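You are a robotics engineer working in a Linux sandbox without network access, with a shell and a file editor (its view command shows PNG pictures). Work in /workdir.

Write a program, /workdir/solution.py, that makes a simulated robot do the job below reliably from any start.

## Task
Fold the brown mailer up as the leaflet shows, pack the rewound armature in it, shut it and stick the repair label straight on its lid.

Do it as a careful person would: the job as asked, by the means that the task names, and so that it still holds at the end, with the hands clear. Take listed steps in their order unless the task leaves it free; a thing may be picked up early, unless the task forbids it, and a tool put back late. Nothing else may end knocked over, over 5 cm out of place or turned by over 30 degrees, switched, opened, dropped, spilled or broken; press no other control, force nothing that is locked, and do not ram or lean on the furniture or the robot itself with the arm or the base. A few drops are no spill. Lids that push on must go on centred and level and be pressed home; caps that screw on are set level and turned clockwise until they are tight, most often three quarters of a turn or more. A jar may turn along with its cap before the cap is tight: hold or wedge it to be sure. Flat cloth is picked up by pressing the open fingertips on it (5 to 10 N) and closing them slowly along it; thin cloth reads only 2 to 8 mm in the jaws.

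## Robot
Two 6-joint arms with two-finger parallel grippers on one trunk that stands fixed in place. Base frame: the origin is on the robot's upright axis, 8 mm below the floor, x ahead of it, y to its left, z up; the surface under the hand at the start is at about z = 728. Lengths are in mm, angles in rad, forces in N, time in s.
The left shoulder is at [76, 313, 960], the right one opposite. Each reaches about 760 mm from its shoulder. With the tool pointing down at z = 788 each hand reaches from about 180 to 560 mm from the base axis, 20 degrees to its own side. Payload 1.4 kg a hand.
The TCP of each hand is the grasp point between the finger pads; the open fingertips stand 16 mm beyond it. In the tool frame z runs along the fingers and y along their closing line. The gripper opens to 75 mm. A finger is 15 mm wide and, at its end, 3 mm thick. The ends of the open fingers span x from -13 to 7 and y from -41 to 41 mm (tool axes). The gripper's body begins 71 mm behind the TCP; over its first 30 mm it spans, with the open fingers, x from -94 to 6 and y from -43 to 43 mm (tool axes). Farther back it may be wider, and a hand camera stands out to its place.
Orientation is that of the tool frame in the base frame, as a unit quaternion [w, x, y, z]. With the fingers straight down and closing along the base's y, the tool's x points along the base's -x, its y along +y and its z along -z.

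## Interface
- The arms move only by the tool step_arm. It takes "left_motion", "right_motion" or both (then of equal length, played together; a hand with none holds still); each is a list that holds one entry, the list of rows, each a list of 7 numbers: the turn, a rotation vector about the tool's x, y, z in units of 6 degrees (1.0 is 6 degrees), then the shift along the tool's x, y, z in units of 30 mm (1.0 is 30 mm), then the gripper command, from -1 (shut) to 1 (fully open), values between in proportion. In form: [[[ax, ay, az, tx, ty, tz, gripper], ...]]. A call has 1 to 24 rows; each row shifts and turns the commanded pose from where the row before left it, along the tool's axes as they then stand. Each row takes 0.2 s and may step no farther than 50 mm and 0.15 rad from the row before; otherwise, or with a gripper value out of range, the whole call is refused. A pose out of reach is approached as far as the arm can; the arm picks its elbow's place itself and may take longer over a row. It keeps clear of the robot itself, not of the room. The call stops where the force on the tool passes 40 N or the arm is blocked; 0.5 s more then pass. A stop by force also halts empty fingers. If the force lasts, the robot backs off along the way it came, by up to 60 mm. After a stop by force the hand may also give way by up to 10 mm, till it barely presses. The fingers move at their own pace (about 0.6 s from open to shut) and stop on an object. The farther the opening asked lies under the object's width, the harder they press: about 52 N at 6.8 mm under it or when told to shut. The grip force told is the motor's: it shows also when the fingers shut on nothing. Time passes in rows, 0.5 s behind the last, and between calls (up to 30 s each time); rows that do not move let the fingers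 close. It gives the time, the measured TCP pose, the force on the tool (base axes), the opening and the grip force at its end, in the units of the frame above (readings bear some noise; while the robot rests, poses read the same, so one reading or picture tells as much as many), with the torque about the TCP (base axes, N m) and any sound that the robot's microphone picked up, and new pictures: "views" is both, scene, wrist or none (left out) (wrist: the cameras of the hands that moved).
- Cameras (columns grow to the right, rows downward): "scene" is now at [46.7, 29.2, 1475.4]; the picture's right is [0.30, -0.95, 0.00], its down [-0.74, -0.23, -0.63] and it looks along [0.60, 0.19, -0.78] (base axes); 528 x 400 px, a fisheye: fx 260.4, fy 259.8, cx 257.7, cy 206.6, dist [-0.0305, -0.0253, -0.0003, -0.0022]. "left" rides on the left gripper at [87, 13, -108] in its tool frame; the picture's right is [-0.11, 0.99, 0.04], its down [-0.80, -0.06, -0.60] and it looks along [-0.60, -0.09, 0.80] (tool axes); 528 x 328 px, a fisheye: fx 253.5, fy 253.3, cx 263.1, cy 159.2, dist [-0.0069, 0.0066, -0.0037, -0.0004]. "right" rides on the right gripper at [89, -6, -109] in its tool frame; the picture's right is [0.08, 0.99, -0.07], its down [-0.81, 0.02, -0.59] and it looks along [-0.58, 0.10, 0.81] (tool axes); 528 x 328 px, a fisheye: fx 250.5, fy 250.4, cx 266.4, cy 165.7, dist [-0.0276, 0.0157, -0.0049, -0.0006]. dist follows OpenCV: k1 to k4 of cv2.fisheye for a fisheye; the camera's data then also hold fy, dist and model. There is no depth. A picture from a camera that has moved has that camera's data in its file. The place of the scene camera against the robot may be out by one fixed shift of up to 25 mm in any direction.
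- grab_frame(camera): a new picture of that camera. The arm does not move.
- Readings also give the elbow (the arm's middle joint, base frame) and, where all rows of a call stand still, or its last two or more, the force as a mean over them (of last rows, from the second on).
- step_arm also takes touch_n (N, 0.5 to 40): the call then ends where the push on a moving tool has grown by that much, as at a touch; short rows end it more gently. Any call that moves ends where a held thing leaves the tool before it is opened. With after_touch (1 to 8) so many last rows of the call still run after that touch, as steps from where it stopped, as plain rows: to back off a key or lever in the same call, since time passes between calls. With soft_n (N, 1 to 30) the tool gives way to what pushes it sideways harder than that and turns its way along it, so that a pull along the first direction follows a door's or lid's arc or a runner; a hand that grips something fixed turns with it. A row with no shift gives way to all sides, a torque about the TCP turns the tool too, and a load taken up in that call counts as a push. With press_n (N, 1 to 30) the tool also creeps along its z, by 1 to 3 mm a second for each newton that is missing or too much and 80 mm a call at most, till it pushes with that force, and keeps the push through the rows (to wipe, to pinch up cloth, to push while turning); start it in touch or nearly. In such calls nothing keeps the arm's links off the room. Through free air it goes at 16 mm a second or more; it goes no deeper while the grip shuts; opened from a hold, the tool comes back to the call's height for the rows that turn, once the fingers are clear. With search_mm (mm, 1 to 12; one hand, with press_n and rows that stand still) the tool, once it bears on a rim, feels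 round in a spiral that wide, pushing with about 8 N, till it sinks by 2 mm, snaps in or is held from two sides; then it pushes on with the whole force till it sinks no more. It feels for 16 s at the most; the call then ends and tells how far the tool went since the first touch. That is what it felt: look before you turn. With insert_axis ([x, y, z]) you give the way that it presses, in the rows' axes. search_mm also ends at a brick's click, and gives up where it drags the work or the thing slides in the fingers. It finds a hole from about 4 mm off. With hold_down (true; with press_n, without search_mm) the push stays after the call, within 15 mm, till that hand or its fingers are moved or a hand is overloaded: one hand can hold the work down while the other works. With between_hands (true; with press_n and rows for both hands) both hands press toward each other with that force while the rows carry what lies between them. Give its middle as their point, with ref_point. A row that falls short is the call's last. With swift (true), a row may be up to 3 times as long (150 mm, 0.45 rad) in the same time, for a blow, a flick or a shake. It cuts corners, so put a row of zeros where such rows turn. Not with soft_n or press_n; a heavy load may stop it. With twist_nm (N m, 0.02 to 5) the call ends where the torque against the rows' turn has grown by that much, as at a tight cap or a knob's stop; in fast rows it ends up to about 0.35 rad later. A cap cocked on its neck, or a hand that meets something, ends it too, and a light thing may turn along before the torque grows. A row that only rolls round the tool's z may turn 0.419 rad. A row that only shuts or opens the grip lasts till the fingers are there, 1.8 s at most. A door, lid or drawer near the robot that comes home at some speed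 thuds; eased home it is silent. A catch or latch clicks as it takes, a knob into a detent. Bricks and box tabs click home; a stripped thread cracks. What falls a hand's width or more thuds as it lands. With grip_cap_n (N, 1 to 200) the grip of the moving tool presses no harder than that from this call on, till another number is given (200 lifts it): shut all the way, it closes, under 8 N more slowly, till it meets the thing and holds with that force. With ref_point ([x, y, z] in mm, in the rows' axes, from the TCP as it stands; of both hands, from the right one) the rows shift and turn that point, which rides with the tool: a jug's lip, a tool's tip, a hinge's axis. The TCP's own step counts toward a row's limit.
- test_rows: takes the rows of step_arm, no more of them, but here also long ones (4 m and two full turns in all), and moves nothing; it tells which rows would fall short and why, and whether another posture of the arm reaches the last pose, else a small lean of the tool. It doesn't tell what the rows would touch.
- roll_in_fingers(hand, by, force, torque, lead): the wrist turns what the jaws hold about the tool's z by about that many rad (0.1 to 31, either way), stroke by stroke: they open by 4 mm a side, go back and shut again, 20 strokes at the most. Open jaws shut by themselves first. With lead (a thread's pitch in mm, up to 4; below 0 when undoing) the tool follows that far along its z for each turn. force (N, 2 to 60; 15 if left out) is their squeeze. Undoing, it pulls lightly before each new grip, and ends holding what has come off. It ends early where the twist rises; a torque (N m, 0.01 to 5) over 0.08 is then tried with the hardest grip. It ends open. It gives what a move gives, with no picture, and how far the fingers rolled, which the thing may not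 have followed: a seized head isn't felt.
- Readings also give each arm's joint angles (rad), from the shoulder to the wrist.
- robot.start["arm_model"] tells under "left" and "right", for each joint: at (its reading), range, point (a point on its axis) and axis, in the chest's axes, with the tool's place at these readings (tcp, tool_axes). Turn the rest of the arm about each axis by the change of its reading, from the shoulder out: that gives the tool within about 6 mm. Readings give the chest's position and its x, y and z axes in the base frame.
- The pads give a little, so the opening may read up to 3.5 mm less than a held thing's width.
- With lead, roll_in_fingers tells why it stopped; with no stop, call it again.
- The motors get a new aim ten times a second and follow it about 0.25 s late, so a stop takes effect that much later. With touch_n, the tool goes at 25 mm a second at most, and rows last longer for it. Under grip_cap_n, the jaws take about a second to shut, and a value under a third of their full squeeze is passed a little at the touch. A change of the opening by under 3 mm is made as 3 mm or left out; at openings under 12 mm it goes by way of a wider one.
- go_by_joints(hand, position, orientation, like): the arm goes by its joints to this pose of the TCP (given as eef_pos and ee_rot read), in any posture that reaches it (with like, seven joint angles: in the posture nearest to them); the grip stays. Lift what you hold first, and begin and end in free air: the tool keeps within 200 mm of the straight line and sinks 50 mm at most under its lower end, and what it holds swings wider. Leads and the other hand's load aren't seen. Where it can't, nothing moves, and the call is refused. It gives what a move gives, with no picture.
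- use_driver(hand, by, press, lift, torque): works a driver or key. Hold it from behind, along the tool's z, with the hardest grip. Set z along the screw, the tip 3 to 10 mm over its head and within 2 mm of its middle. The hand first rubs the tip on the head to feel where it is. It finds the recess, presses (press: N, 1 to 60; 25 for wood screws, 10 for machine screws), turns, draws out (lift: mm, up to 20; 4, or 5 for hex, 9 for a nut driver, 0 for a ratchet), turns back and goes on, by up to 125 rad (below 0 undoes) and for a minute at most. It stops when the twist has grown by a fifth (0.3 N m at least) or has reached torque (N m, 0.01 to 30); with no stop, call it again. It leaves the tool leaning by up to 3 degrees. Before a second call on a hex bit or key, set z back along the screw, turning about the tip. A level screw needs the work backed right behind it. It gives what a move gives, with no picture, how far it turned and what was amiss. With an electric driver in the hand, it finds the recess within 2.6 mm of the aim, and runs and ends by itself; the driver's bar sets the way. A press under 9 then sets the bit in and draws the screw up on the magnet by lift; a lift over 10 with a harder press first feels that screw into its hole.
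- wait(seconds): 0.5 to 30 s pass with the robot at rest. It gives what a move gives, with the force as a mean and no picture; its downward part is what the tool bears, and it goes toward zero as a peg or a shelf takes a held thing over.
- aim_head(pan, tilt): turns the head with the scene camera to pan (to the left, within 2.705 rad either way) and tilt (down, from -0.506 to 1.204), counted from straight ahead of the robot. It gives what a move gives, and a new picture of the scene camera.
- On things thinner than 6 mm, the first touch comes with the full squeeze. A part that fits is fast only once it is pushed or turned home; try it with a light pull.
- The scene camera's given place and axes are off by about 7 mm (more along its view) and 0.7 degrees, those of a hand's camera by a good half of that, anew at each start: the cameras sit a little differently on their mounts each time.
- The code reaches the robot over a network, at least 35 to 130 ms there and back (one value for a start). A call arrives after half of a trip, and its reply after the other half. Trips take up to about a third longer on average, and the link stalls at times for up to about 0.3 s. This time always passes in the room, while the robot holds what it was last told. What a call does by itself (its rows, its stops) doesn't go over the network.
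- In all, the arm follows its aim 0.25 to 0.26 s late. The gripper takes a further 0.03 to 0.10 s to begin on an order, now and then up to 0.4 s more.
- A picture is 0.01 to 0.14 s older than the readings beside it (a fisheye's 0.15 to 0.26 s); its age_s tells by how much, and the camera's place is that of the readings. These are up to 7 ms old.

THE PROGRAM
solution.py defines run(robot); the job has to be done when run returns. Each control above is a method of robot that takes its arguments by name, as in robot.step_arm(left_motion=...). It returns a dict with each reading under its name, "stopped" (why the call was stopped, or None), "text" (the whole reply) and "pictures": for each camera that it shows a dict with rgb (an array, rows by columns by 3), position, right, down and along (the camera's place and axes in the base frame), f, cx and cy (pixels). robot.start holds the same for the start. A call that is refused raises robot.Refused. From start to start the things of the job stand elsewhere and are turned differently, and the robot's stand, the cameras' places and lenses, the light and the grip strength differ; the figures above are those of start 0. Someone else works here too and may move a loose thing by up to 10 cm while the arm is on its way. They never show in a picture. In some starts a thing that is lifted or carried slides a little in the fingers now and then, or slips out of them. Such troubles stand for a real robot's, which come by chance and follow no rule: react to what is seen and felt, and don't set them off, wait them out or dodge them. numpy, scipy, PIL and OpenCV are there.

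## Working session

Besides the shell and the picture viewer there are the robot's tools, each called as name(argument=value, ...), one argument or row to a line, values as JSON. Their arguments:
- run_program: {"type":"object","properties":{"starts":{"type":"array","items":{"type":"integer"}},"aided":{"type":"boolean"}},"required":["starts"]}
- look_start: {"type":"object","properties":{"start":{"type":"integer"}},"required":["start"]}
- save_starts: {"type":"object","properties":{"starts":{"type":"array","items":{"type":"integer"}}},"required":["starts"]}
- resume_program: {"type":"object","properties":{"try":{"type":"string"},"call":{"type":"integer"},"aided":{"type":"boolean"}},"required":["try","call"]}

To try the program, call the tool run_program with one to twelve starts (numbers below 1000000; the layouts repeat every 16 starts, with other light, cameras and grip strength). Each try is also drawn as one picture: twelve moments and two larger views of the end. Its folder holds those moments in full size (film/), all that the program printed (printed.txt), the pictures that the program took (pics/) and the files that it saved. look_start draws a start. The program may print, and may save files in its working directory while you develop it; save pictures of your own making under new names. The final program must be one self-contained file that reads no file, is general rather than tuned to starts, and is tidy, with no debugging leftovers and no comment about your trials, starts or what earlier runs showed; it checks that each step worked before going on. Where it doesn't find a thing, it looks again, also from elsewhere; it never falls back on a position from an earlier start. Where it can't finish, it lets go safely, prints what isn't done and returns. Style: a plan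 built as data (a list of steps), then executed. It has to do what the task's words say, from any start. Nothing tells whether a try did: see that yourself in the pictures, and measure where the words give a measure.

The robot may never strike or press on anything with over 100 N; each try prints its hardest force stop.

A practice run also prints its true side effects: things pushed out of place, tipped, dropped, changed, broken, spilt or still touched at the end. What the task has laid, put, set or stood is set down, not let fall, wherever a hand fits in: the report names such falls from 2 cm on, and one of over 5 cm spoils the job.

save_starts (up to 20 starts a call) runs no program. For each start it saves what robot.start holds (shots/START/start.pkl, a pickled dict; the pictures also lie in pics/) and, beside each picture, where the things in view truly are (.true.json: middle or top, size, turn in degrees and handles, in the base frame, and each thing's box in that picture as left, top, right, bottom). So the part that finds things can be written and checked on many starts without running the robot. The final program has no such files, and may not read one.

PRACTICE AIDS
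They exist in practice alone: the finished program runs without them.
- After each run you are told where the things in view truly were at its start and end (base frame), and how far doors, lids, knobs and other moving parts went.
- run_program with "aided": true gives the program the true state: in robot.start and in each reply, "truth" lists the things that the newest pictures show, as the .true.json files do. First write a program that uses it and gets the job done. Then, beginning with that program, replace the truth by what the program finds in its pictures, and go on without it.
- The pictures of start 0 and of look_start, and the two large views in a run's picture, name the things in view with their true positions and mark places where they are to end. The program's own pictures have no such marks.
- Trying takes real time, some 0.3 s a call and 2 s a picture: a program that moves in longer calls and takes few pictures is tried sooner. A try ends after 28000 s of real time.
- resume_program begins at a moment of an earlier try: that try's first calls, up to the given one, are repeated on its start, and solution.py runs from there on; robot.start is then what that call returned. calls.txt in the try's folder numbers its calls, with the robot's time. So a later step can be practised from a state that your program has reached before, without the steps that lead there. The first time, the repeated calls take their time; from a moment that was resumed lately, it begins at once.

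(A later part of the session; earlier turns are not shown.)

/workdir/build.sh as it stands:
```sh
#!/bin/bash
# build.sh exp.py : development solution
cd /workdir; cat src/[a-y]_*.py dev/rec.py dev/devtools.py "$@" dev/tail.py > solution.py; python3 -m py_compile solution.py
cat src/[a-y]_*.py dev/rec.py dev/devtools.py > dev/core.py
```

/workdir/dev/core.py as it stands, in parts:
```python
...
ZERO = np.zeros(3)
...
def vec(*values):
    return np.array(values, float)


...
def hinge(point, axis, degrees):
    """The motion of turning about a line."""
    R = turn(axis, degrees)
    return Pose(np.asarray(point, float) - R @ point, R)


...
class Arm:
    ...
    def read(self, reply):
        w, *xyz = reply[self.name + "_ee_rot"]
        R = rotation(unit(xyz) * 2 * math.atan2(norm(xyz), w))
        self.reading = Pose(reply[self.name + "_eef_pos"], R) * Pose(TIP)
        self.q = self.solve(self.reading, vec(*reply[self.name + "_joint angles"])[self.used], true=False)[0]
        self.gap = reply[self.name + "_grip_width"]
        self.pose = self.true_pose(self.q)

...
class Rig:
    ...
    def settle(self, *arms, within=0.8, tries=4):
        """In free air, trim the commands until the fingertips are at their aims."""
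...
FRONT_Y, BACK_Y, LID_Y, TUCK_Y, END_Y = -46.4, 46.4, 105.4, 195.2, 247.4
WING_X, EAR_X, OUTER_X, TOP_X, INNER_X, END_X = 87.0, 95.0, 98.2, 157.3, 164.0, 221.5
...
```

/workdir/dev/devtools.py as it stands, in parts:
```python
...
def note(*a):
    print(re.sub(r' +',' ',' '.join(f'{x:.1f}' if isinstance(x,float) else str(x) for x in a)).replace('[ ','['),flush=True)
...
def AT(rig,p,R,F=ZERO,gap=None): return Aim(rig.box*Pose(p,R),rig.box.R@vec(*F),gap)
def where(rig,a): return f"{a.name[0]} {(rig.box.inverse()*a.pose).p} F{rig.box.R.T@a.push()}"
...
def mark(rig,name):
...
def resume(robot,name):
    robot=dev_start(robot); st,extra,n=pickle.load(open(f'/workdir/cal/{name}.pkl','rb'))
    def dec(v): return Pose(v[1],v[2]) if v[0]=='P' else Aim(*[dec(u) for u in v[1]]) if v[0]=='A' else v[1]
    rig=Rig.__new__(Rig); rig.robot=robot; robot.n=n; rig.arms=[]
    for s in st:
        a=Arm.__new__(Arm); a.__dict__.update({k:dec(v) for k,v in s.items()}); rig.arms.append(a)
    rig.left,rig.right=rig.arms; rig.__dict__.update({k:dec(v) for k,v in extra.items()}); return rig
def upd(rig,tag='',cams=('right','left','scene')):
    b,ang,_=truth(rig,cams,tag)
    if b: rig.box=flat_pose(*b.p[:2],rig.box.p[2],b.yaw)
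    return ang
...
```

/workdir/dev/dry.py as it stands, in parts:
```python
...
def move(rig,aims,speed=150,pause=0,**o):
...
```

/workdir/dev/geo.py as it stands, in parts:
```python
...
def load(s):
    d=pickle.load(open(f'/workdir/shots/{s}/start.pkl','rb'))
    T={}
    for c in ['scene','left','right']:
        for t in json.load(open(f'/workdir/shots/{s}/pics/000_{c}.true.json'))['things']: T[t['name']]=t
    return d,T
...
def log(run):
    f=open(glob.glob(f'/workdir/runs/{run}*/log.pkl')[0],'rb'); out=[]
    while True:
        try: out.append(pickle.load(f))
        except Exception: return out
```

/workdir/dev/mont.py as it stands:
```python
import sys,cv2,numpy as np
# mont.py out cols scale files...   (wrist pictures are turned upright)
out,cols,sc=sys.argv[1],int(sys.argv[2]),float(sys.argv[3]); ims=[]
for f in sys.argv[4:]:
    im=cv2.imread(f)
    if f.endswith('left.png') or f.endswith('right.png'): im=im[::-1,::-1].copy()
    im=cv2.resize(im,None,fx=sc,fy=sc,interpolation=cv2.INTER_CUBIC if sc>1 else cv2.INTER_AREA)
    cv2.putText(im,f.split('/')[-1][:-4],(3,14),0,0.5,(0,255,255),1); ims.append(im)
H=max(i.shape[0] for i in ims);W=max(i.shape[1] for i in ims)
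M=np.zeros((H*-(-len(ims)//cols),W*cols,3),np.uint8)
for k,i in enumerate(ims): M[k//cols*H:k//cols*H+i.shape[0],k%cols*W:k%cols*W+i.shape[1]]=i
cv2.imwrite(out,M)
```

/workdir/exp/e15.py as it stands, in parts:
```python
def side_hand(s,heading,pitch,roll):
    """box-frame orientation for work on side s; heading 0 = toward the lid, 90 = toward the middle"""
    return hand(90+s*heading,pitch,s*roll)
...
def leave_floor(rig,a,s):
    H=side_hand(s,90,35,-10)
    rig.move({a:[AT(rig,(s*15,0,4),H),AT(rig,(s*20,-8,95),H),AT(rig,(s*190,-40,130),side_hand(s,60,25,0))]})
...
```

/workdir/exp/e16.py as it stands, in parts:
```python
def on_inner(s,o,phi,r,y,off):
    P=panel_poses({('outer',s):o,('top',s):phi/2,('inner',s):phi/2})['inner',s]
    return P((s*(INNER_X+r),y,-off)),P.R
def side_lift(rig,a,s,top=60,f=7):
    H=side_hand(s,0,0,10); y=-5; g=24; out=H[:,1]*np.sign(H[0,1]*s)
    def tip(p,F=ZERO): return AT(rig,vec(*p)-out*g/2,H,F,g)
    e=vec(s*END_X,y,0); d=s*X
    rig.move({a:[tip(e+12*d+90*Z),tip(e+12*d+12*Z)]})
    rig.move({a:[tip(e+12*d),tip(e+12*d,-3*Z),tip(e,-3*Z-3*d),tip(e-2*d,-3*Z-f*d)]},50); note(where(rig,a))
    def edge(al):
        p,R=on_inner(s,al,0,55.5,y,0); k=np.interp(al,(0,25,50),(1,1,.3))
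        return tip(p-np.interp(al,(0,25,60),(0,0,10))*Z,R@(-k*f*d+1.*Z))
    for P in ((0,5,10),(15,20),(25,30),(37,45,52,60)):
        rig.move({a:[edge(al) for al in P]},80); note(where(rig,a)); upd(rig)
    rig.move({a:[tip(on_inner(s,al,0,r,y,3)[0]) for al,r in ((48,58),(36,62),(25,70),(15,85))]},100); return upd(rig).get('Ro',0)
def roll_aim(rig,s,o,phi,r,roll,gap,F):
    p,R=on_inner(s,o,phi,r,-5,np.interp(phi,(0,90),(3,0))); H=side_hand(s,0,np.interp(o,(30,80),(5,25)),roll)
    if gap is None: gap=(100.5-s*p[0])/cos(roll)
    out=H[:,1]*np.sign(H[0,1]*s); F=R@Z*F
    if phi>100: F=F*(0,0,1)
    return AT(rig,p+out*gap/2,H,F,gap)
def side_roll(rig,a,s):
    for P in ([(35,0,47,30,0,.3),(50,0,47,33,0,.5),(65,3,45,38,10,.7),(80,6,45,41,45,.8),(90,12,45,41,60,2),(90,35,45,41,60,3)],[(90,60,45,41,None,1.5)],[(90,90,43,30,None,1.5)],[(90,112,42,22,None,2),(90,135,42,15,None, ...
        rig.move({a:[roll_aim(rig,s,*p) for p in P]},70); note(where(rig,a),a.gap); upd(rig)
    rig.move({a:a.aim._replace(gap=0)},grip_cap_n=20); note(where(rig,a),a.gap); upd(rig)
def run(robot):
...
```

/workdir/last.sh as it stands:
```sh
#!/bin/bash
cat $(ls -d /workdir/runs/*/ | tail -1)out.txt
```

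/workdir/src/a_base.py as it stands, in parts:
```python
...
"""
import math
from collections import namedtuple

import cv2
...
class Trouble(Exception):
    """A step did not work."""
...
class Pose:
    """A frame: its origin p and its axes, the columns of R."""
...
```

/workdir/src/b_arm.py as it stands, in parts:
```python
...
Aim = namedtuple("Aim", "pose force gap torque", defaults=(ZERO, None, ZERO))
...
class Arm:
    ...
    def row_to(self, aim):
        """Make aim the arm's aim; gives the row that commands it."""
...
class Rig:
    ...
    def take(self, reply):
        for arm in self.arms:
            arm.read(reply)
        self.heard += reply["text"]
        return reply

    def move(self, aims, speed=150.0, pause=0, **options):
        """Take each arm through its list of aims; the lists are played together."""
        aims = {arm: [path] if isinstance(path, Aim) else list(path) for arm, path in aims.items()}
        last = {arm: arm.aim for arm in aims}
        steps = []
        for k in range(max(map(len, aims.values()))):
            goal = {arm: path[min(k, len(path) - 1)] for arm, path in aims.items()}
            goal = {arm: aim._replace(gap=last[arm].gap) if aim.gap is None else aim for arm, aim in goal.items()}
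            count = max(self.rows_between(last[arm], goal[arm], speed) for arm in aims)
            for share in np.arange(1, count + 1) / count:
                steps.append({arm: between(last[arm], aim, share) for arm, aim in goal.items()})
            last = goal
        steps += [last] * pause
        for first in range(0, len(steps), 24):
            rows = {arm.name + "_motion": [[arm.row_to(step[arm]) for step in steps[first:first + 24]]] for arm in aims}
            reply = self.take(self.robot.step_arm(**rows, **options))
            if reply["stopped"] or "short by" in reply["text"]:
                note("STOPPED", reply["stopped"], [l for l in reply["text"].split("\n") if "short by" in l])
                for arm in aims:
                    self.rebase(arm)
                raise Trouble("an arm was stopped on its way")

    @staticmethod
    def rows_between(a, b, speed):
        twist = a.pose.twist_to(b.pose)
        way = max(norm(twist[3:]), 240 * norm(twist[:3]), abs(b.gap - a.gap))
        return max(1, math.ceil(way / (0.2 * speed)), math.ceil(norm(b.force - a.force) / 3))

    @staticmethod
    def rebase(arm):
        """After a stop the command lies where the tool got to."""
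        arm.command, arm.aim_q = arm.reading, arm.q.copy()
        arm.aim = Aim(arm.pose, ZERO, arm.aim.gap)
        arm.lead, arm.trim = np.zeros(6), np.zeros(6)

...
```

```bash
cd /workdir && ./last.sh
```

```text
r [208.7 -5.8 0.5] F[-6.8 -0.1 -3.6]
r [206.3 -5.5 23.2] F[-6.5 0.3 0.8]
#193 B=72 F=78 Lbe=85 Lfe=97 Rbe=84 Rfe=100 Ri=7 Ro=2 Rt=7 box=(399, 6, 724, -83, 0)
r [195.3 -5.5 42.3] F[-5.9 0.5 0.3]
#197 Ri=18 Ro=0 Rt=22
r [171.5 -5.7 58.7] F[-2. 0.2 1.7]
#201 Ri=5 Rt=8
r [139.1 -2.9 94.9] F[0.4 0.2 1.5]
#205 
#209 
r [208.2 -5.2 0.9] F[-7. 0.1 -4.1]
r [202.9 -4.8 26.1] F[-6.5 0.4 -0.4]
#215 Ri=14 Rt=19
r [176.8 -4.8 43. ] F[-2.3 0.3 1.6]
#219 Ri=19 Ro=10 Rt=26
r [168.3 -5.6 56.9] F[-0.5 0.4 2.5]
#223 Ro=19
r [143.5 -4.7 92.9] F[-0.1 0.4 2. ]
#227 Ri=16 Ro=39 Rt=23
#231 Ri=6 Ro=12 Rt=9
r [208.3 -3.2 0.8] F[-6.7 -0.1 -3.9]
r [202.8 -3.3 24.9] F[-6.1 -0.1 0.5]
#237 Ri=12 Ro=0 Rt=15
r [176.7 -5.3 42.4] F[-1.8 0. 2.1]
#241 Ro=20 Rt=17
r [168.2 -5.3 58.4] F[-0.1 0.1 2.1]
#245 Ro=27
r [142.8 -4.2 94.3] F[-0.2 0.4 1.4]
#249 Ri=15 Ro=42 Rt=21
#253 Ri=6 Ro=12 Rt=9
```

```bash
cd /workdir && python3 - <<'EOF'
s=open('exp/e16.py').read()
a=s.index("    def edge(al):"); b=s.index("def roll_aim")
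s=s[:a]+'''    def edge(al,f,t,k=0):
        p,R=on_inner(s,0,al,55.5+k,y,0); return tip(p,R@(-f*d+t*Z))
    rig.move({a:[edge(al,f,t) for al,t in ((0,0),(8,.8),(16,1.5),(24,2),(32,2.3),(40,2.3))]},60); note(where(rig,a)); upd(rig)
    rig.move({a:[edge(35,2,1),edge(28,0,0,4),edge(25,0,0,25)]},100); return upd(rig)
'''+s[b:]
a=s.index("def run")
s=s[:a]+'''def side_scoop(rig,a,s):
    H=side_hand(s,0,5,33)
    rig.move({a:[AT(rig,(s*240,-5,20),H,gap=0),AT(rig,(s*238,-5,2),H,(0,0,-1)),AT(rig,(s*219,-5,2),H,(-s*2.5,0,-1))]},60); note(where(rig,a))
    def S(o,phi,r):
        aim=roll_aim(rig,s,o,phi,r,33,0,1); return aim._replace(force=aim.force-rig.box.R@X*s*1.5)
    rig.move({a:[S(5,15,54),S(15,25,52),S(25,25,50)]},70); note(where(rig,a)); upd(rig)
def run(robot):
    rig=resume(robot,'x5'); L,R=rig.arms
    side_lift(rig,R,1); side_scoop(rig,R,1)
    mark(rig,'x6')
    side_roll(rig,R,1)
    rig.move({R:R.aim._replace(gap=30)},grip_cap_n=200); upd(rig); mark(rig,'x7')
'''
s=s.replace("([(35,0,47,30,0,.3),(50,0,47,33,0,.5),(65,3,45,38,10,.7),(80,6,45,41,45,.8),(90,12,45,41,60,2),(90,35,45,41,60,3)]","([(35,22,47,33,0,.5),(50,22,47,35,0,.6),(65,25,45,38,20,.7),(78,28,45,41,50,.8),(90,35,45,41,62,1.5)]")
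open('exp/e16.py','w').write(s)
EOF
./build.sh exp/e2.py exp/e9.py exp/e11.py exp/e15.py exp/e16.py && python3 dev/dry.py
```

```text
(no output)
```

resume_program(
  try="038_start7",
  call=187,
  aided=true,
)

```text
start 7: the program ran to its end; ended at 243 s after 47 calls; force stops 0; side effects: post box is still touched; picture: runs/040_start7/film.png
truly, at the start (base frame, mm): brown mailer middle [335.0, 4.0, 724.0], turned -75.0 degrees; rewound armature middle [213.0, 337.0, 741.0], turned 52.0 degrees; brown mailer inside top [339.0, 5.0, 726.0], turned -75.0 degrees; repair label middle [413.0, -435.0, 798.0], turned -54.0 degrees; brown mailer left back ear middle [378.0, 134.0, 724.0], turned to 0.0 degrees (shut 90.0, open 0.0); brown mailer left outer wall middle [302.0, 128.0, 724.0], turned to -0.0 degrees (shut 90.0, open 0.0); brown mailer left wall top middle [294.0, 160.0, 724.0], turned to -0.0 degrees (shut 90.0, open 0.0); brown mailer left lid wing middle [453.0, 147.0, 724.0], turned to 0.0 degrees (shut 90.0, open 0.0); brown mailer left inner wall middle [286.0, 191.0, 724.0], turned to -0.0 degrees (shut 90.0, open 0.0); brown mailer back wall middle [408.0, 24.0, 724.0], turned to -0.0 degrees (shut 90.0, open 0.0); brown mailer right inner wall middle [383.0, -182.0, 724.0], turned to -0.0 degrees (shut 90.0, open 0.0); brown mailer left front ear middle [234.0, 97.0, 724.0], turned to -0.0 degrees (shut 90.0, open 0.0); brown mailer right wall top middle [375.0, -151.0, 724.0], turned to -0.0 degrees (shut 90.0, open 0.0); brown mailer lid middle [480.0, 42.0, 724.0], turned to -0.0 degrees (shut 90.0, open 0.0); brown mailer right outer wall middle [367.0, -119.0, 724.0], turned to -0.0 degrees (shut 90.0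, open 0.0); brown mailer right front ear middle [292.0, -126.0, 724.0], turned to -0.0 degrees (shut 90.0, open 0.0)
truly, at the end (base frame, mm): brown mailer middle [399.0, 6.0, 724.0], turned -83.0 degrees; rewound armature middle [213.0, 337.0, 741.0], turned 52.0 degrees; brown mailer inside top [403.0, 7.0, 726.0], turned -83.0 degrees; brown mailer right front ear middle [378.0, -92.0, 756.0], turned to 88.6 degrees (shut 90.0, open 0.0); brown mailer right back ear middle [446.0, -86.0, 757.0], turned to 84.2 degrees (shut 90.0, open 0.0); brown mailer right outer wall middle [414.0, -121.0, 724.0], turned to -0.0 degrees (shut 90.0, open 0.0); brown mailer front wall middle [347.0, 0.0, 753.0], turned to 78.6 degrees (shut 90.0, open 0.0); brown mailer back wall middle [454.0, 13.0, 753.0], turned to 72.7 degrees (shut 90.0, open 0.0); brown mailer right wall top middle [418.0, -153.0, 725.0], turned to 0.5 degrees (shut 90.0, open 0.0); brown mailer left front ear middle [356.0, 94.0, 756.0], turned to 97.0 degrees (shut 90.0, open 0.0); brown mailer left back ear middle [423.0, 106.0, 757.0], turned to 85.5 degrees (shut 90.0, open 0.0); brown mailer right inner wall middle [422.0, -185.0, 728.0], turned to 6.8 degrees (shut 90.0, open 0.0); brown mailer left outer wall middle [384.0, 134.0, 725.0], turned to 0.2 degrees (shut 90.0, open 0.0); brown mailer right lid wing middle [488.0, -92.0, 824.0], turned to 0.5 degrees (shut 90.0, open 0.0); brown mailer lid middle [476.0, 16.0, 824.0], turned to 0.4 degrees (shut 90.0, open 0.0); brown mailer left wall top middle [380.0, 166.0, 725.0], turned to -0.2 degrees (shut 90.0, open 0.0)
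truly, parts that move: brown mailer left back ear turns from 90 (shut) to 0 (open) degrees: 0 at the start, 0 to 85.5 on the way, 85.5 at the end; brown mailer left outer wall turns from 90 (shut) to 0 (open) degrees: -0 at the start, -0 to 0.2 on the way, 0.2 at the end; brown mailer left wall top turns from 90 (shut) to 0 (open) degrees: -0 at the start, -0.2 to -0 on the way, -0.2 at the end; brown mailer left lid wing turns from 90 (shut) to 0 (open) degrees: 0 at the start, 0 to 0.9 on the way, 0.9 at the end; brown mailer left inner wall turns from 90 (shut) to 0 (open) degrees: -0 at the start, -0 to -0 on the way, -0 at the end; brown mailer back wall turns from 90 (shut) to 0 (open) degrees: -0 at the start, -0 to 72.7 on the way, 72.7 at the end; brown mailer right inner wall turns from 90 (shut) to 0 (open) degrees: -0 at the start, -0 to 22 on the way, 6.8 at the end; brown mailer left front ear turns from 90 (shut) to 0 (open) degrees: -0 at the start, -0 to 97 on the way, 97 at the end
```

```bash
cd /workdir && ./last.sh
```

```text
r [208.3 -5.6 0.9] F[-6.7 -0.1 -3.8]
r [197.7 -5.6 38.3] F[-6.9 0.1 -0.5]
#193 B=72 F=78 Lbe=85 Lfe=97 Rbe=84 Rfe=100 Ri=22 Rt=14 box=(399, 6, 724, -83, 0)
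#197 Ri=5 Rt=0
r [223.8 -4.7 0. ] F[-3.1 0.2 -1. ]
r [183. -6.8 70.6] F[-0.2 -0.1 0.6]
#202 
MARK x6 202
r [93.5 -7.5 84.1] F[-1.5 1.1 -1.8] 61.9
#206 
r [79.9 -11.6 66.6] F[-2.2 1.5 -2.3] 58.9
#210 
r [79.7 -9.2 45.5] F[-0.3 0.3 -1. ] 58.9
#214 
r [83.3 -9.6 23.7] F[0.5 -0.1 -0.1] 41.0
#218 
r [88.6 -8.3 18.7] F[0.5 -0.4 0.4] 28.1
#222 
r [95.7 -4.6 18.4] F[0.3 0. -0.4] 11.0
#226 Rfe=93
r [95.4 -3.9 18.6] F[0.2 0.1 -0.5] 2.3
#230 Rfe=88
#234 
MARK x7 234
```

```bash
cd /workdir && python3 - <<'EOF'
s=open('exp/e16.py').read()
s=s.replace("""(40,2.3))]},60); note(where(rig,a)); upd(rig)
    rig.move({a:[edge(35,2,1),edge(28,0,0,4),edge(25,0,0,25)]},100); return upd(rig)""","""(40,2.3))]+[tip((s*195,y,42),-5*d-Z),tip((s*178,y,44),-3*d-Z)]},60); note(where(rig,a)); upd(rig)
    rig.move({a:[tip((s*195,y,32),-d),tip((s*215,y,15)),tip((s*240,y,10))]},100); return upd(rig)""")
s=s.replace("AT(rig,(s*219,-5,2),H,(-s*2.5,0,-1))","AT(rig,(s*212,-5,2),H,(-s*1.5,0,-1))")
s=s.replace("[S(5,15,54),S(15,25,52),S(25,25,50)]","[S(0,30,50),S(12,35,50),S(25,38,50)]")
s=s.replace("([(35,22,47,33,0,.5),(50,22,47,35,0,.6),(65,25,45,38,20,.7),(78,28,45,41,50,.8),(90,35,45,41,62,1.5)],[(90,60,45,41,None,1.5)]","([(35,40,47,33,0,.5),(50,42,47,35,20,.6),(65,45,45,38,50,.7)],[(78,48,45,41,60,.8),(90,60,45,41,None,1.5)]")
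s=s.replace("side_lift(rig,R,1); side_scoop(rig,R,1)","side_lift(rig,R,1); side_scoop(rig,R,1)\n    if _ALL.get('Ro',20)<10: return")
open('exp/e16.py','w').write(s)
EOF
./build.sh exp/e2.py exp/e9.py exp/e11.py exp/e15.py exp/e16.py && python3 dev/dry.py
```

```text
(no output)
```

resume_program(
  try="038_start7",
  call=187,
  aided=true,
)

```text
start 7: the program ran to its end; ended at 242 s after 36 calls; force stops 0; side effects: post box right side is still touched; post box right inner is still touched; picture: runs/041_start7/film.png
truly, at the start (base frame, mm): brown mailer middle [335.0, 4.0, 724.0], turned -75.0 degrees; rewound armature middle [213.0, 337.0, 741.0], turned 52.0 degrees; brown mailer inside top [339.0, 5.0, 726.0], turned -75.0 degrees; repair label middle [413.0, -435.0, 798.0], turned -54.0 degrees; brown mailer left back ear middle [378.0, 134.0, 724.0], turned to 0.0 degrees (shut 90.0, open 0.0); brown mailer left outer wall middle [302.0, 128.0, 724.0], turned to -0.0 degrees (shut 90.0, open 0.0); brown mailer left wall top middle [294.0, 160.0, 724.0], turned to -0.0 degrees (shut 90.0, open 0.0); brown mailer left lid wing middle [453.0, 147.0, 724.0], turned to 0.0 degrees (shut 90.0, open 0.0); brown mailer left inner wall middle [286.0, 191.0, 724.0], turned to -0.0 degrees (shut 90.0, open 0.0); brown mailer back wall middle [408.0, 24.0, 724.0], turned to -0.0 degrees (shut 90.0, open 0.0); brown mailer right inner wall middle [383.0, -182.0, 724.0], turned to -0.0 degrees (shut 90.0, open 0.0); brown mailer left front ear middle [234.0, 97.0, 724.0], turned to -0.0 degrees (shut 90.0, open 0.0); brown mailer right wall top middle [375.0, -151.0, 724.0], turned to -0.0 degrees (shut 90.0, open 0.0); brown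 mailer lid middle [480.0, 42.0, 724.0], turned to -0.0 degrees (shut 90.0, open 0.0); brown mailer right outer wall middle [367.0, -119.0, 724.0], turned to -0.0 degrees (shut 90.0, open 0.0); brown mailer right front ear middle [292.0, -126.0, 724.0], turned to -0.0 degrees (shut 90.0, open 0.0)
truly, at the end (base frame, mm): brown mailer middle [399.0, 6.0, 725.0], turned -83.0 degrees; rewound armature middle [213.0, 337.0, 741.0], turned 52.0 degrees; brown mailer inside top [403.0, 7.0, 726.0], turned -83.0 degrees; brown mailer right inner wall middle [410.0, -83.0, 759.0], turned to 121.3 degrees (shut 90.0, open 0.0); brown mailer right outer wall middle [411.0, -91.0, 754.0], turned to 90.4 degrees (shut 90.0, open 0.0); brown mailer right front ear middle [378.0, -92.0, 756.0], turned to 89.9 degrees (shut 90.0, open 0.0); brown mailer right wall top middle [410.0, -88.0, 786.0], turned to 54.5 degrees (shut 90.0, open 0.0); brown mailer right back ear middle [446.0, -84.0, 757.0], turned to 90.0 degrees (shut 90.0, open 0.0); brown mailer front wall middle [347.0, 0.0, 753.0], turned to 78.4 degrees (shut 90.0, open 0.0); brown mailer back wall middle [454.0, 13.0, 753.0], turned to 72.7 degrees (shut 90.0, open 0.0); brown mailer left front ear middle [356.0, 94.0, 756.0], turned to 97.0 degrees (shut 90.0, open 0.0); brown mailer left back ear middle [423.0, 106.0, 757.0], turned to 85.5 degrees (shut 90.0, open 0.0); brown mailer left outer wall middle [384.0, 134.0, 725.0], turned to 0.2 degrees (shut 90.0, open 0.0); brown mailer right lid wing middle [488.0, -92.0, 824.0], turned to 0.5 degrees (shut 90.0, open 0.0); brown mailer lid middle [476.0, 16.0, 824.0], turned to 0.4 degrees (shut 90.0, open 0.0); brown mailer left wall top middle [380.0,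 166.0, 725.0], turned to -0.2 degrees (shut 90.0, open 0.0)
truly, parts that move: brown mailer left back ear turns from 90 (shut) to 0 (open) degrees: 0 at the start, 0 to 85.5 on the way, 85.5 at the end; brown mailer left outer wall turns from 90 (shut) to 0 (open) degrees: -0 at the start, -0 to 0.2 on the way, 0.2 at the end; brown mailer left wall top turns from 90 (shut) to 0 (open) degrees: -0 at the start, -0.2 to -0 on the way, -0.2 at the end; brown mailer left lid wing turns from 90 (shut) to 0 (open) degrees: 0 at the start, 0 to 0.9 on the way, 0.9 at the end; brown mailer left inner wall turns from 90 (shut) to 0 (open) degrees: -0 at the start, -0 to -0 on the way, -0 at the end; brown mailer back wall turns from 90 (shut) to 0 (open) degrees: -0 at the start, -0 to 72.7 on the way, 72.7 at the end; brown mailer right inner wall turns from 90 (shut) to 0 (open) degrees: -0 at the start, -0 to 133.6 on the way, 121.3 at the end; brown mailer left front ear turns from 90 (shut) to 0 (open) degrees: -0 at the start, -0 to 97 on the way, 97 at the end
```

```bash
cd /workdir && ./last.sh
```

```text
r [208.3 -5.4 0.8] F[-6.8 -0.2 -3.6]
r [178.6 -5.6 53.8] F[-5.8 0.2 -4.8]
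#193 B=72 F=78 Lbe=85 Lfe=97 Rbe=84 Rfe=100 Ri=52 Rt=8 box=(399, 6, 724, -83, 0)
#197 Ri=13 Rt=-1
r [216. -5. 0.7] F[-2.2 0.2 -1. ]
r [176.2 -6. 74.9] F[-0.2 0. 1.4]
#202 Ri=38 Ro=24
MARK x6 202
r [130.7 -4.7 90.1] F[-1. 0.3 -0.2] 49.8
#206 Ri=45 Ro=60 Rt=10
r [78.4 -4.9 73.5] F[-2. 1. -3.8] 57.0
#210 Rbe=94 Ri=47 Ro=91
r [75.7 -4.3 53. ] F[0.1 0.1 -2.8] 57.0
#214 Rbe=98 Rfe=103 Ri=74 Rt=14
r [80.5 -4.5 28.9] F[0.5 -0.3 -1.6] 41.0
#218 Rbe=89 Rfe=96 Ri=122 Ro=89 Rt=12
r [85.7 -4.8 24.8] F[0.3 0.4 -2.7] 27.7
#222 Rfe=89 Ri=133 Rt=17
STOPPED stopped in row 3 (right hand): the held thing left the tool; the commanded pose is now the measured one []
CRASH Trouble('an arm was stopped on its way') [('run', 745), ('side_roll', 732), ('move', 273)]
```

```bash
cd /workdir && python3 - <<'EOF'
import sys; sys.path.insert(0,'dev')
from geo import *
L=log('041'); print(L[-1][2]['text'][:900])
s=open('src/b_arm.py').read()
a=s.index("        for first in range(0, len(steps), 24):"); b=s.index("    @staticmethod\n    def rows_between")
s=s[:a]+'''        while steps:
            rows = {arm.name + "_motion": [[arm.row_to(step[arm]) for step in steps[:24]]] for arm in aims}
            reply = self.take(self.robot.step_arm(**rows, **options))
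            done = 24
            if reply["stopped"] or "short by" in reply["text"]:
                note("STOPPED", reply["stopped"], [l for l in reply["text"].split("\\n") if "short by" in l])
                for arm in aims:
                    self.rebase(arm)
                # A flap that springs away from the closing jaws is reported like a lost load.
                sprung = re.search(r"row (\\d+).*left the tool", reply["stopped"] or "")
                if not sprung:
                    raise Trouble("an arm was stopped on its way")
                done = int(sprung.group(1))
                steps.append(last)
            steps = steps[done:]

'''+s[b:]
open('src/b_arm.py','w').write(s)
s=open('src/a_base.py').read().replace("import math\n","import math\nimport re\n"); open('src/a_base.py','w').write(s)
EOF
cat > exp/e17.py <<'EOF'
def run(robot):
    rig=resume(robot,'x6'); L,R=rig.arms
    side_roll(rig,R,1)
    rig.move({R:R.aim._replace(gap=30)},grip_cap_n=200); upd(rig); note(where(rig,L))
    rig.move({R:Aim(R.aim.pose*Pose((0,0,-70)))}); upd(rig); mark(rig,'x7')
EOF
./build.sh exp/e2.py exp/e9.py exp/e11.py exp/e15.py exp/e16.py exp/e17.py
```

```text
time_s: 241.6
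left_eef_pos: [397.0, 26.7, 743.4]
left_ee_rot: [0.283, 0.657, 0.682, -0.152]
left_force: [-0.2, 0.0, -0.7]
left_ft_torque: [-0.1, -0.01, 0.0]
left_grip_width: 0.0
left_grasp_force: 39.6
left_joint angles: [0.609, 0.668, 0.0, 2.079, -0.154, 1.196, -0.815]
left_elbow: [209.9, 195.0, 1167.2]
right_eef_pos: [402.1, -96.4, 755.3]
right_ee_rot: [0.184, -0.05, 0.982, -0.006]
right_force: [0.6, 0.3, -0.5]
right_ft_torque: [-0.01, -0.02, 0.02]
right_grip_width: 11.0
right_grasp_force: 4.0
right_joint angles: [0.571, 0.642, 0.0, 1.936, 0.243, 1.761, 0.436]
right_elbow: [210.0, -204.0, 1171.1]
right joints allow a turn about the tool's z of: [1.571, -0.873]
chest position: [-0.0, -0.1, 959.8]
chest axes: [[1.0, 0.0, 0.0], [0.0, 1.0, 0.0], [0.0, 0.0, 1.0]]
head pan, tilt: [0.0, 1.15]
stopped in row 3 (right hand): the held thing left the tool; the commanded pose is now the measured on
```

resume_program(
  try="041_start7",
  call=202,
  aided=true,
)

```text
start 7: the program ran to its end; ended at 246 s after 37 calls; force stops 0; side effects: the hand isn't clear of post box; picture: runs/042_start7/film.png
truly, at the start (base frame, mm): brown mailer middle [335.0, 4.0, 724.0], turned -75.0 degrees; rewound armature middle [213.0, 337.0, 741.0], turned 52.0 degrees; brown mailer inside top [339.0, 5.0, 726.0], turned -75.0 degrees; repair label middle [413.0, -435.0, 798.0], turned -54.0 degrees; brown mailer left back ear middle [378.0, 134.0, 724.0], turned to 0.0 degrees (shut 90.0, open 0.0); brown mailer left outer wall middle [302.0, 128.0, 724.0], turned to -0.0 degrees (shut 90.0, open 0.0); brown mailer left wall top middle [294.0, 160.0, 724.0], turned to -0.0 degrees (shut 90.0, open 0.0); brown mailer left lid wing middle [453.0, 147.0, 724.0], turned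 to 0.0 degrees (shut 90.0, open 0.0); brown mailer left inner wall middle [286.0, 191.0, 724.0], turned to -0.0 degrees (shut 90.0, open 0.0); brown mailer back wall middle [408.0, 24.0, 724.0], turned to -0.0 degrees (shut 90.0, open 0.0); brown mailer right inner wall middle [383.0, -182.0, 724.0], turned to -0.0 degrees (shut 90.0, open 0.0); brown mailer left front ear middle [234.0, 97.0, 724.0], turned to -0.0 degrees (shut 90.0, open 0.0); brown mailer right wall top middle [375.0, -151.0, 724.0], turned to -0.0 degrees (shut 90.0, open 0.0); brown mailer lid middle [480.0, 42.0, 724.0], turned to -0.0 degrees (shut 90.0, open 0.0); brown mailer right outer wall middle [367.0, -119.0, 724.0], turned to -0.0 degrees (shut 90.0, open 0.0); brown mailer right front ear middle [292.0, -126.0, 724.0], turned to -0.0 degrees (shut 90.0, open 0.0)
truly, at the end (base frame, mm): brown mailer middle [390.0, 0.0, 724.0], turned -87.0 degrees; rewound armature middle [213.0, 337.0, 741.0], turned 52.0 degrees; brown mailer inside top [394.0, 0.0, 726.0], turned -87.0 degrees; repair label middle [413.0, -435.0, 798.0], turned -54.0 degrees; brown mailer right inner wall middle [395.0, -112.0, 791.0], turned to 71.1 degrees (shut 90.0, open 0.0); brown mailer back wall middle [445.0, 3.0, 753.0], turned to 72.9 degrees (shut 90.0, open 0.0); brown mailer front wall middle [338.0, -2.0, 753.0], turned to 78.4 degrees (shut 90.0, open 0.0); brown mailer right front ear middle [362.0, -97.0, 756.0], turned to 88.7 degrees (shut 90.0, open 0.0); brown mailer right wall top middle [396.0, -136.0, 774.0], turned to 28.6 degrees (shut 90.0, open 0.0); brown mailer left front ear middle [353.0, 91.0, 756.0], turned to 96.8 degrees (shut 90.0, open 0.0); brown mailer left back ear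 middle [421.0, 98.0, 757.0], turned to 85.4 degrees (shut 90.0, open 0.0); brown mailer right outer wall middle [395.0, -117.0, 747.0], turned to 50.7 degrees (shut 90.0, open 0.0); brown mailer right back ear middle [430.0, -95.0, 757.0], turned to 84.2 degrees (shut 90.0, open 0.0); brown mailer left outer wall middle [384.0, 128.0, 725.0], turned to 0.8 degrees (shut 90.0, open 0.0); brown mailer right lid wing middle [472.0, -104.0, 824.0], turned to 0.5 degrees (shut 90.0, open 0.0); brown mailer lid middle [467.0, 4.0, 824.0], turned to 0.3 degrees (shut 90.0, open 0.0)
truly, parts that move: brown mailer left back ear turns from 90 (shut) to 0 (open) degrees: 0 at the start, 0 to 85.5 on the way, 85.4 at the end; brown mailer left outer wall turns from 90 (shut) to 0 (open) degrees: -0 at the start, -0 to 0.8 on the way, 0.8 at the end; brown mailer left wall top turns from 90 (shut) to 0 (open) degrees: -0 at the start, -0.2 to 0.1 on the way, 0.1 at the end; brown mailer left lid wing turns from 90 (shut) to 0 (open) degrees: 0 at the start, 0 to 0.9 on the way, 0.9 at the end; brown mailer left inner wall turns from 90 (shut) to 0 (open) degrees: -0 at the start, -0 to -0 on the way, -0 at the end; brown mailer back wall turns from 90 (shut) to 0 (open) degrees: -0 at the start, -0 to 72.9 on the way, 72.9 at the end; brown mailer right inner wall turns from 90 (shut) to 0 (open) degrees: -0 at the start, -0 to 133.7 on the way, 71.1 at the end; brown mailer left front ear turns from 90 (shut) to 0 (open) degrees: -0 at the start, -0 to 97 on the way, 96.8 at the end
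```

```bash
cd /workdir && ./last.sh; d=$(ls -d runs/*/ | tail -1); python3 dev/mont.py tmp/m.png 3 1 $(ls $d/pics/*.png | tail -6)
```

```text
r [130.6 -4.8 89.5] F[-0.7 -0. 0.2] 49.8
#206 B=72 F=78 Lbe=85 Lfe=97 Rbe=84 Rfe=100 Ri=46 Ro=59 Rt=10 box=(399, 6, 724, -83, 0)
r [78.4 -4.9 74. ] F[-2.5 1.2 -3.9] 57.0
#210 Rbe=93 Ro=91
r [75.7 -4.3 52.8] F[0.1 0.2 -2.9] 57.0
#214 Rbe=98 Rfe=102 Ri=75 Rt=14
r [81.9 -4.5 28.7] F[0. -0.2 -1.8] 38.4
#218 Rbe=89 Rfe=94 Ri=125 Ro=89 Rt=12
r [86. -4.4 25. ] F[0.5 0.6 -2.9] 27.7
#222 Rfe=89 Ri=133 Rt=17
STOPPED stopped in row 3 (right hand): the held thing left the tool; the commanded pose is now the measured one []
r [93.5 -4.5 21.8] F[0.1 0.9 -3.3] 11.4
#227 Ri=121 Rt=54
r [94.9 -4.4 21.7] F[-0.1 0.6 -3. ] 8.4
#231 Rt=57 box=(400, 8, 725, -84, 0)
#235 Ri=111 Rt=42 box=(400, -2, 724, -83, 0)
l [-22.5 -0.6 7.1] F[1.8 1.1 -19.9]
#239 Rbe=84 Ri=71 Ro=50 Rt=28 box=(390, 0, 724, -87, 0)
MARK x7 239
```

View /workdir/tmp/m.png

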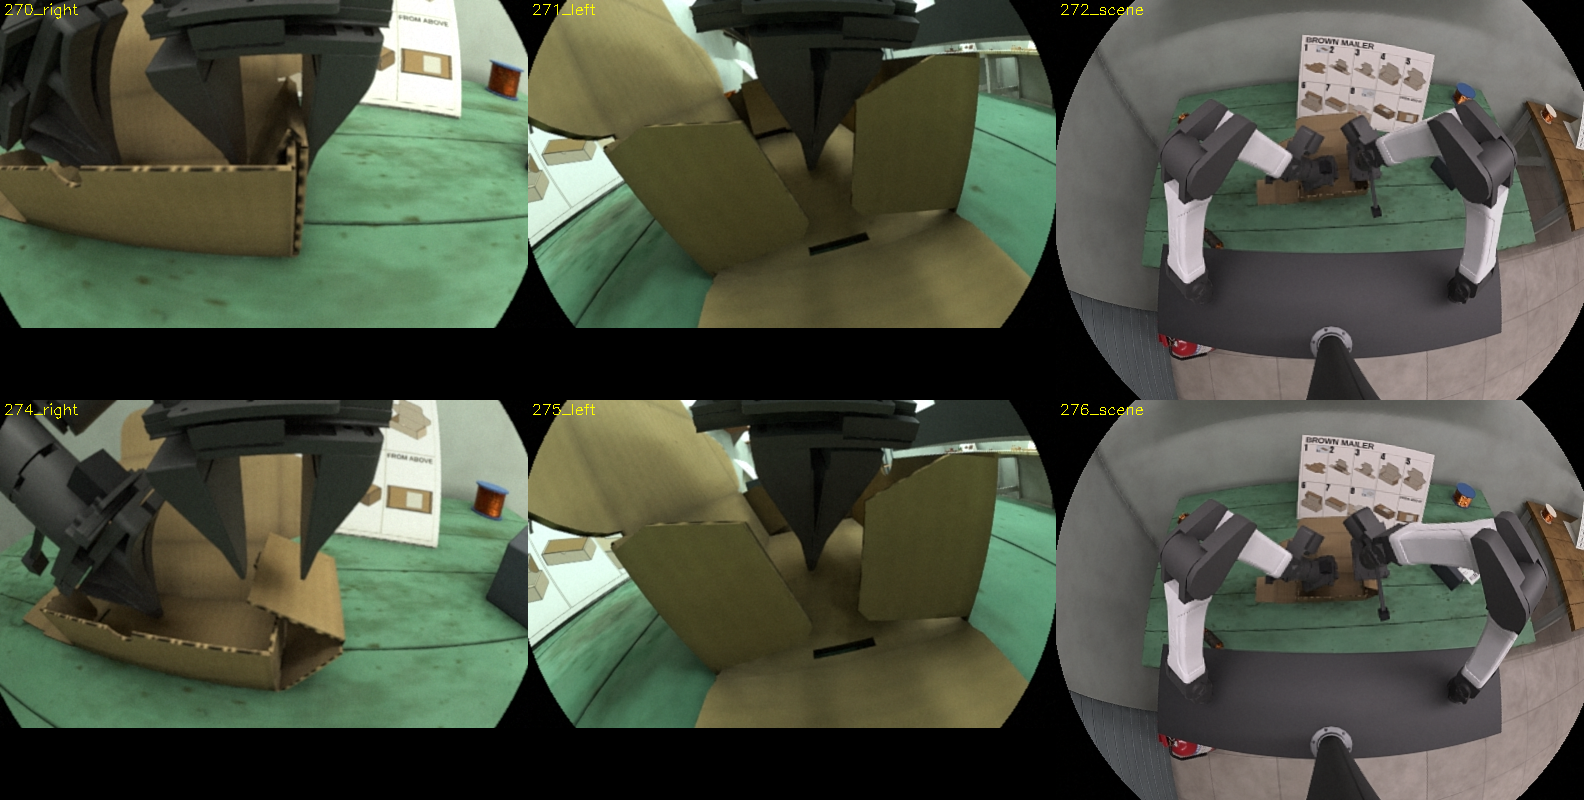

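```bash
cd /workdir
python3 - <<'EOF'
s=open('src/b_arm.py').read()
a=s.index("        while steps:"); b=s.index("    @staticmethod\n    def rows_between")
s=s[:a]+'''        while steps:
            rows = {arm.name + "_motion": [[arm.row_to(step[arm]) for step in steps[:24]]] for arm in steps[0]}
            reply = self.take(self.robot.step_arm(**rows, **options))
            if not reply["stopped"] and "short by" not in reply["text"]:
                steps = steps[24:]
                continue
            note("STOPPED", reply["stopped"], [l for l in reply["text"].split("\\n") if "short by" in l])
            kept = {arm: arm.aim for arm in self.arms}
            for arm in self.arms:
                self.rebase(arm)
            # A flap that springs away from the closing jaws is reported like a lost load.
            sprung = re.search(r"row (\\d+).*left the tool", reply["stopped"] or "")
            if not sprung:
                raise Trouble("an arm was stopped on its way")
            steps = [{**kept, **step} for step in steps[int(sprung.group(1)):] or [last]]

'''+s[b:]
open('src/b_arm.py','w').write(s)
s=open('exp/e16.py').read()
a=s.index("    def edge(al,f"); b=s.index("def roll_aim")
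s=s[:a]+'''    def edge(al,f,t,k=0):
        p,R=on_inner(s,al,0,55.5+k,y,0); return tip(p,R@(-f*d+t*Z))
    rig.move({a:[edge(al,f,t) for al,f,t in ((0,f,0),(5,f,.6),(10,f,1),(15,f,1.3),(20,f-.5,1.4),(25,f-1,1.4))]},60); note(where(rig,a)); upd(rig)
    rig.move({a:[edge(25,0,0,4),edge(23,0,0,25)]},100); return upd(rig)
'''+s[b:]
s=s.replace("top=60,f=7","f=5.5")
s=s.replace("[S(0,30,50),S(12,35,50),S(25,38,50)]","[S(3,18,50),S(14,20,50),S(25,20,50)]")
s=s.replace("[(35,40,47,33,0,.5),(50,42,47,35,20,.6),(65,45,45,38,50,.7)],[(78,48,45,41,60,.8),(90,60,45,41,None,1.5)]","[(35,18,47,33,0,.5),(50,18,47,35,0,.6),(65,18,45,38,20,.7),(78,18,43,41,50,.8),(90,20,42,41,60,1.5),(90,40,42,41,60,2.5),(90,60,43,41,None,1.5)]")
s=s.replace("""grip_cap_n=20); note(where(rig,a),a.gap); upd(rig)""","""grip_cap_n=15); note(where(rig,a),a.gap); upd(rig)""")
s=s.replace("upd(rig); mark(rig,'x7')","upd(rig); mark(rig,'x7')")
open('exp/e16.py','w').write(s)
EOF
./build.sh exp/e2.py exp/e9.py exp/e11.py exp/e15.py exp/e16.py && python3 dev/dry.py
```

```text
(no output)
```

resume_program(
  try="038_start7",
  call=187,
  aided=true,
)

```text
start 7: the program ran to its end; ended at 229 s after 15 calls; force stops 0; side effects: post box is still touched; picture: runs/043_start7/film.png
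truly, at the start (base frame, mm): brown mailer middle [335.0, 4.0, 724.0], turned -75.0 degrees; rewound armature middle [213.0, 337.0, 741.0], turned 52.0 degrees; brown mailer inside top [339.0, 5.0, 726.0], turned -75.0 degrees; repair label middle [413.0, -435.0, 798.0], turned -54.0 degrees; brown mailer left back ear middle [378.0, 134.0, 724.0], turned to 0.0 degrees (shut 90.0, open 0.0); brown mailer left outer wall middle [302.0, 128.0, 724.0], turned to -0.0 degrees (shut 90.0, open 0.0); brown mailer left wall top middle [294.0, 160.0, 724.0], turned to -0.0 degrees (shut 90.0, open 0.0); brown mailer left lid wing middle [453.0, 147.0, 724.0], turned to 0.0 degrees (shut 90.0, open 0.0); brown mailer left inner wall middle [286.0, 191.0, 724.0], turned to -0.0 degrees (shut 90.0, open 0.0); brown mailer back wall middle [408.0, 24.0, 724.0], turned to -0.0 degrees (shut 90.0, open 0.0); brown mailer right inner wall middle [383.0, -182.0, 724.0], turned to -0.0 degrees (shut 90.0, open 0.0); brown mailer left front ear middle [234.0, 97.0, 724.0], turned to -0.0 degrees (shut 90.0, open 0.0); brown mailer right wall top middle [375.0, -151.0, 724.0], turned to -0.0 degrees (shut 90.0, open 0.0); brown mailer lid middle [480.0, 42.0, 724.0], turned to -0.0 degrees (shut 90.0, open 0.0); brown mailer right outer wall middle [367.0, -119.0, 724.0], turned to -0.0 degrees (shut 90.0, open 0.0); brown mailer right front ear middle [292.0, -126.0, 724.0], turned to -0.0 degrees (shut 90.0, open 0.0)
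truly, at the end (base frame, mm): brown mailer middle [399.0, 6.0, 724.0], turned -83.0 degrees; rewound armature middle [213.0, 337.0, 741.0], turned 52.0 degrees; brown mailer inside top [403.0, 7.0, 726.0], turned -83.0 degrees; repair label middle [413.0, -435.0, 798.0], turned -54.0 degrees; brown mailer front wall middle [347.0, 0.0, 753.0], turned to 78.3 degrees (shut 90.0, open 0.0); brown mailer back wall middle [454.0, 13.0, 753.0], turned to 72.7 degrees (shut 90.0, open 0.0); brown mailer left front ear middle [356.0, 94.0, 756.0], turned to 97.0 degrees (shut 90.0, open 0.0); brown mailer right inner wall middle [422.0, -185.0, 726.0], turned to -0.7 degrees (shut 90.0, open 0.0); brown mailer left back ear middle [423.0, 106.0, 757.0], turned to 85.5 degrees (shut 90.0, open 0.0); brown mailer right wall top middle [418.0, -153.0, 725.0], turned to 0.5 degrees (shut 90.0, open 0.0); brown mailer left outer wall middle [384.0, 134.0, 725.0], turned to 0.2 degrees (shut 90.0, open 0.0); brown mailer right outer wall middle [414.0, -121.0, 725.0], turned to 0.7 degrees (shut 90.0, open 0.0); brown mailer right front ear middle [377.0, -88.0, 756.0], turned to 100.7 degrees (shut 90.0, open 0.0); brown mailer lid middle [476.0, 16.0, 824.0], turned to 0.4 degrees (shut 90.0, open 0.0); brown mailer right back ear middle [446.0, -86.0, 757.0], turned to 84.2 degrees (shut 90.0, open 0.0); brown mailer right lid wing middle [488.0, -92.0, 824.0], turned to 0.5 degrees (shut 90.0, open 0.0)
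truly, parts that move: brown mailer left back ear turns from 90 (shut) to 0 (open) degrees: 0 at the start, 0 to 85.5 on the way, 85.5 at the end; brown mailer left outer wall turns from 90 (shut) to 0 (open) degrees: -0 at the start, -0 to 0.2 on the way, 0.2 at the end; brown mailer left wall top turns from 90 (shut) to 0 (open) degrees: -0 at the start, -0 to -0 on the way, -0 at the end; brown mailer left lid wing turns from 90 (shut) to 0 (open) degrees: 0 at the start, 0 to 0.9 on the way, 0.9 at the end; brown mailer left inner wall turns from 90 (shut) to 0 (open) degrees: -0 at the start, -0 to -0 on the way, -0 at the end; brown mailer back wall turns from 90 (shut) to 0 (open) degrees: -0 at the start, -0 to 72.7 on the way, 72.7 at the end; brown mailer right inner wall turns from 90 (shut) to 0 (open) degrees: -0 at the start, -1 to 14.4 on the way, -0.7 at the end; brown mailer left front ear turns from 90 (shut) to 0 (open) degrees: -0 at the start, -0 to 97 on the way, 97 at the end
```

```bash
cd /workdir && ./last.sh
```

```text
r [208.7 -5.2 0.9] F[-5.4 -0.1 -3.8]
r [195.4 -5.3 52.4] F[-4.2 0.1 1.3]
#193 B=72 F=78 Lbe=85 Lfe=97 Rbe=84 Rfe=100 Ri=14 Ro=9 Rt=15 box=(399, 6, 724, -83, 0)
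#197 Ri=-1 Ro=0 Rt=0
r [223.6 -4.3 -0.2] F[-3.8 0.3 -1.8]
r [185.7 -7.4 66.5] F[0.1 0.5 0.8]
#202 
```

```bash
cd /workdir && cat > exp/e18.py <<'EOF'
def wall_aim(rig,s,f=90,F=ZERO,gap=0,box=None,back=0,T=ZERO):
    box=box or rig.box
    P=box*hinge((0,FRONT_Y,1.5),-X,f-90); tip=P*Pose((s*35,FRONT_Y,26),side_hand(s,90,30,0))*Pose((0,0,-back)); F=box.R@vec(*F)
    return Aim(tip,F,gap,np.cross(P((s*35,FRONT_Y,1.5))-tip.p,F)+box.R@vec(*T))
def grip_wall(rig,a,s,f):
    rig.move({a:[wall_aim(rig,s,f,gap=30,back=85),wall_aim(rig,s,f,gap=30,back=55)]}); rig.settle(a)
    rig.move({a:wall_aim(rig,s,f,gap=30)},80); rig.move({a:wall_aim(rig,s,f)},grip_cap_n=30)
    rig.move({a:wall_aim(rig,s,90,(0,0,-12))}); note(where(rig,a),a.gap); upd(rig)
def drop_wall(rig,a,s):
    rig.move({a:wall_aim(rig,s,90)}); rig.move({a:wall_aim(rig,s,88,gap=30)},grip_cap_n=200)
    rig.move({a:[wall_aim(rig,s,88,gap=30,back=85),AT(rig,(s*200,-40,140),side_hand(s,40,20,0))]})
def side(rig,a,h,s):
    tilted=rig.box*Pose(5*Z)*hinge((-s*OUTER_X,0,0),-s*Y,3)*hinge((0,BACK_Y,0),-X,4)
    H=side_hand(s,0,5,30)
    rig.move({h:wall_aim(rig,-s,box=tilted),a:[AT(rig,(s*240,-5,90),H,gap=0)]}); upd(rig)
    rig.move({a:[AT(rig,(s*240,-5,20),H),AT(rig,(s*238,-5,3),H),AT(rig,(s*215,-5,3),H)]},80); note(where(rig,a))
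    def S(o,phi,r):
        aim=roll_aim(rig,s,o,phi,r,33,0,1); return aim._replace(force=aim.force-rig.box.R@X*s*1.5)
    rig.move({a:[S(8,8,50),S(15,14,50),S(25,16,50)],h:[wall_aim(rig,-s,90,(0,0,-6)),wall_aim(rig,-s,90,(0,0,-14))]},70); note(where(rig,a)); upd(rig)
    for P in ([(35,10,47,33,0,.5),(50,8,45,35,0,.6),(65,8,42,38,20,.7),(78,8,36,41,50,.8),(90,10,30,41,60,1.5),(90,30,30,41,60,4)],[(90,50,33,41,None,2.5),(90,65,38,41,None,1.5)],[(90,90,40,30,None,1.5)],[(90,112,40,22,None,2),(90,135,40,15,None,2)],[(90,155,40,8,None,2)],[(90,176,40,-2,None,0)]):
        rig.move({a:[roll_aim(rig,s,*p) for p in P]},70); note(where(rig,a),a.gap); upd(rig)
    rig.move({a:roll_aim(rig,s,90,180,40,-4,10,0)._replace(gap=0)},grip_cap_n=20); note(where(rig,a),a.gap); upd(rig)
    rig.move({a:a.aim._replace(gap=30)},grip_cap_n=200); upd(rig)
def run(robot):
    rig=resume(robot,'x5'); L,R=rig.arms
    leave_floor(rig,L,-1); grip_wall(rig,L,-1,78); mark(rig,'x6')
    side(rig,R,L,1); mark(rig,'x7')
EOF
./build.sh exp/e2.py exp/e9.py exp/e11.py exp/e15.py exp/e16.py exp/e18.py && python3 dev/dry.py
```

```text
(no output)
```

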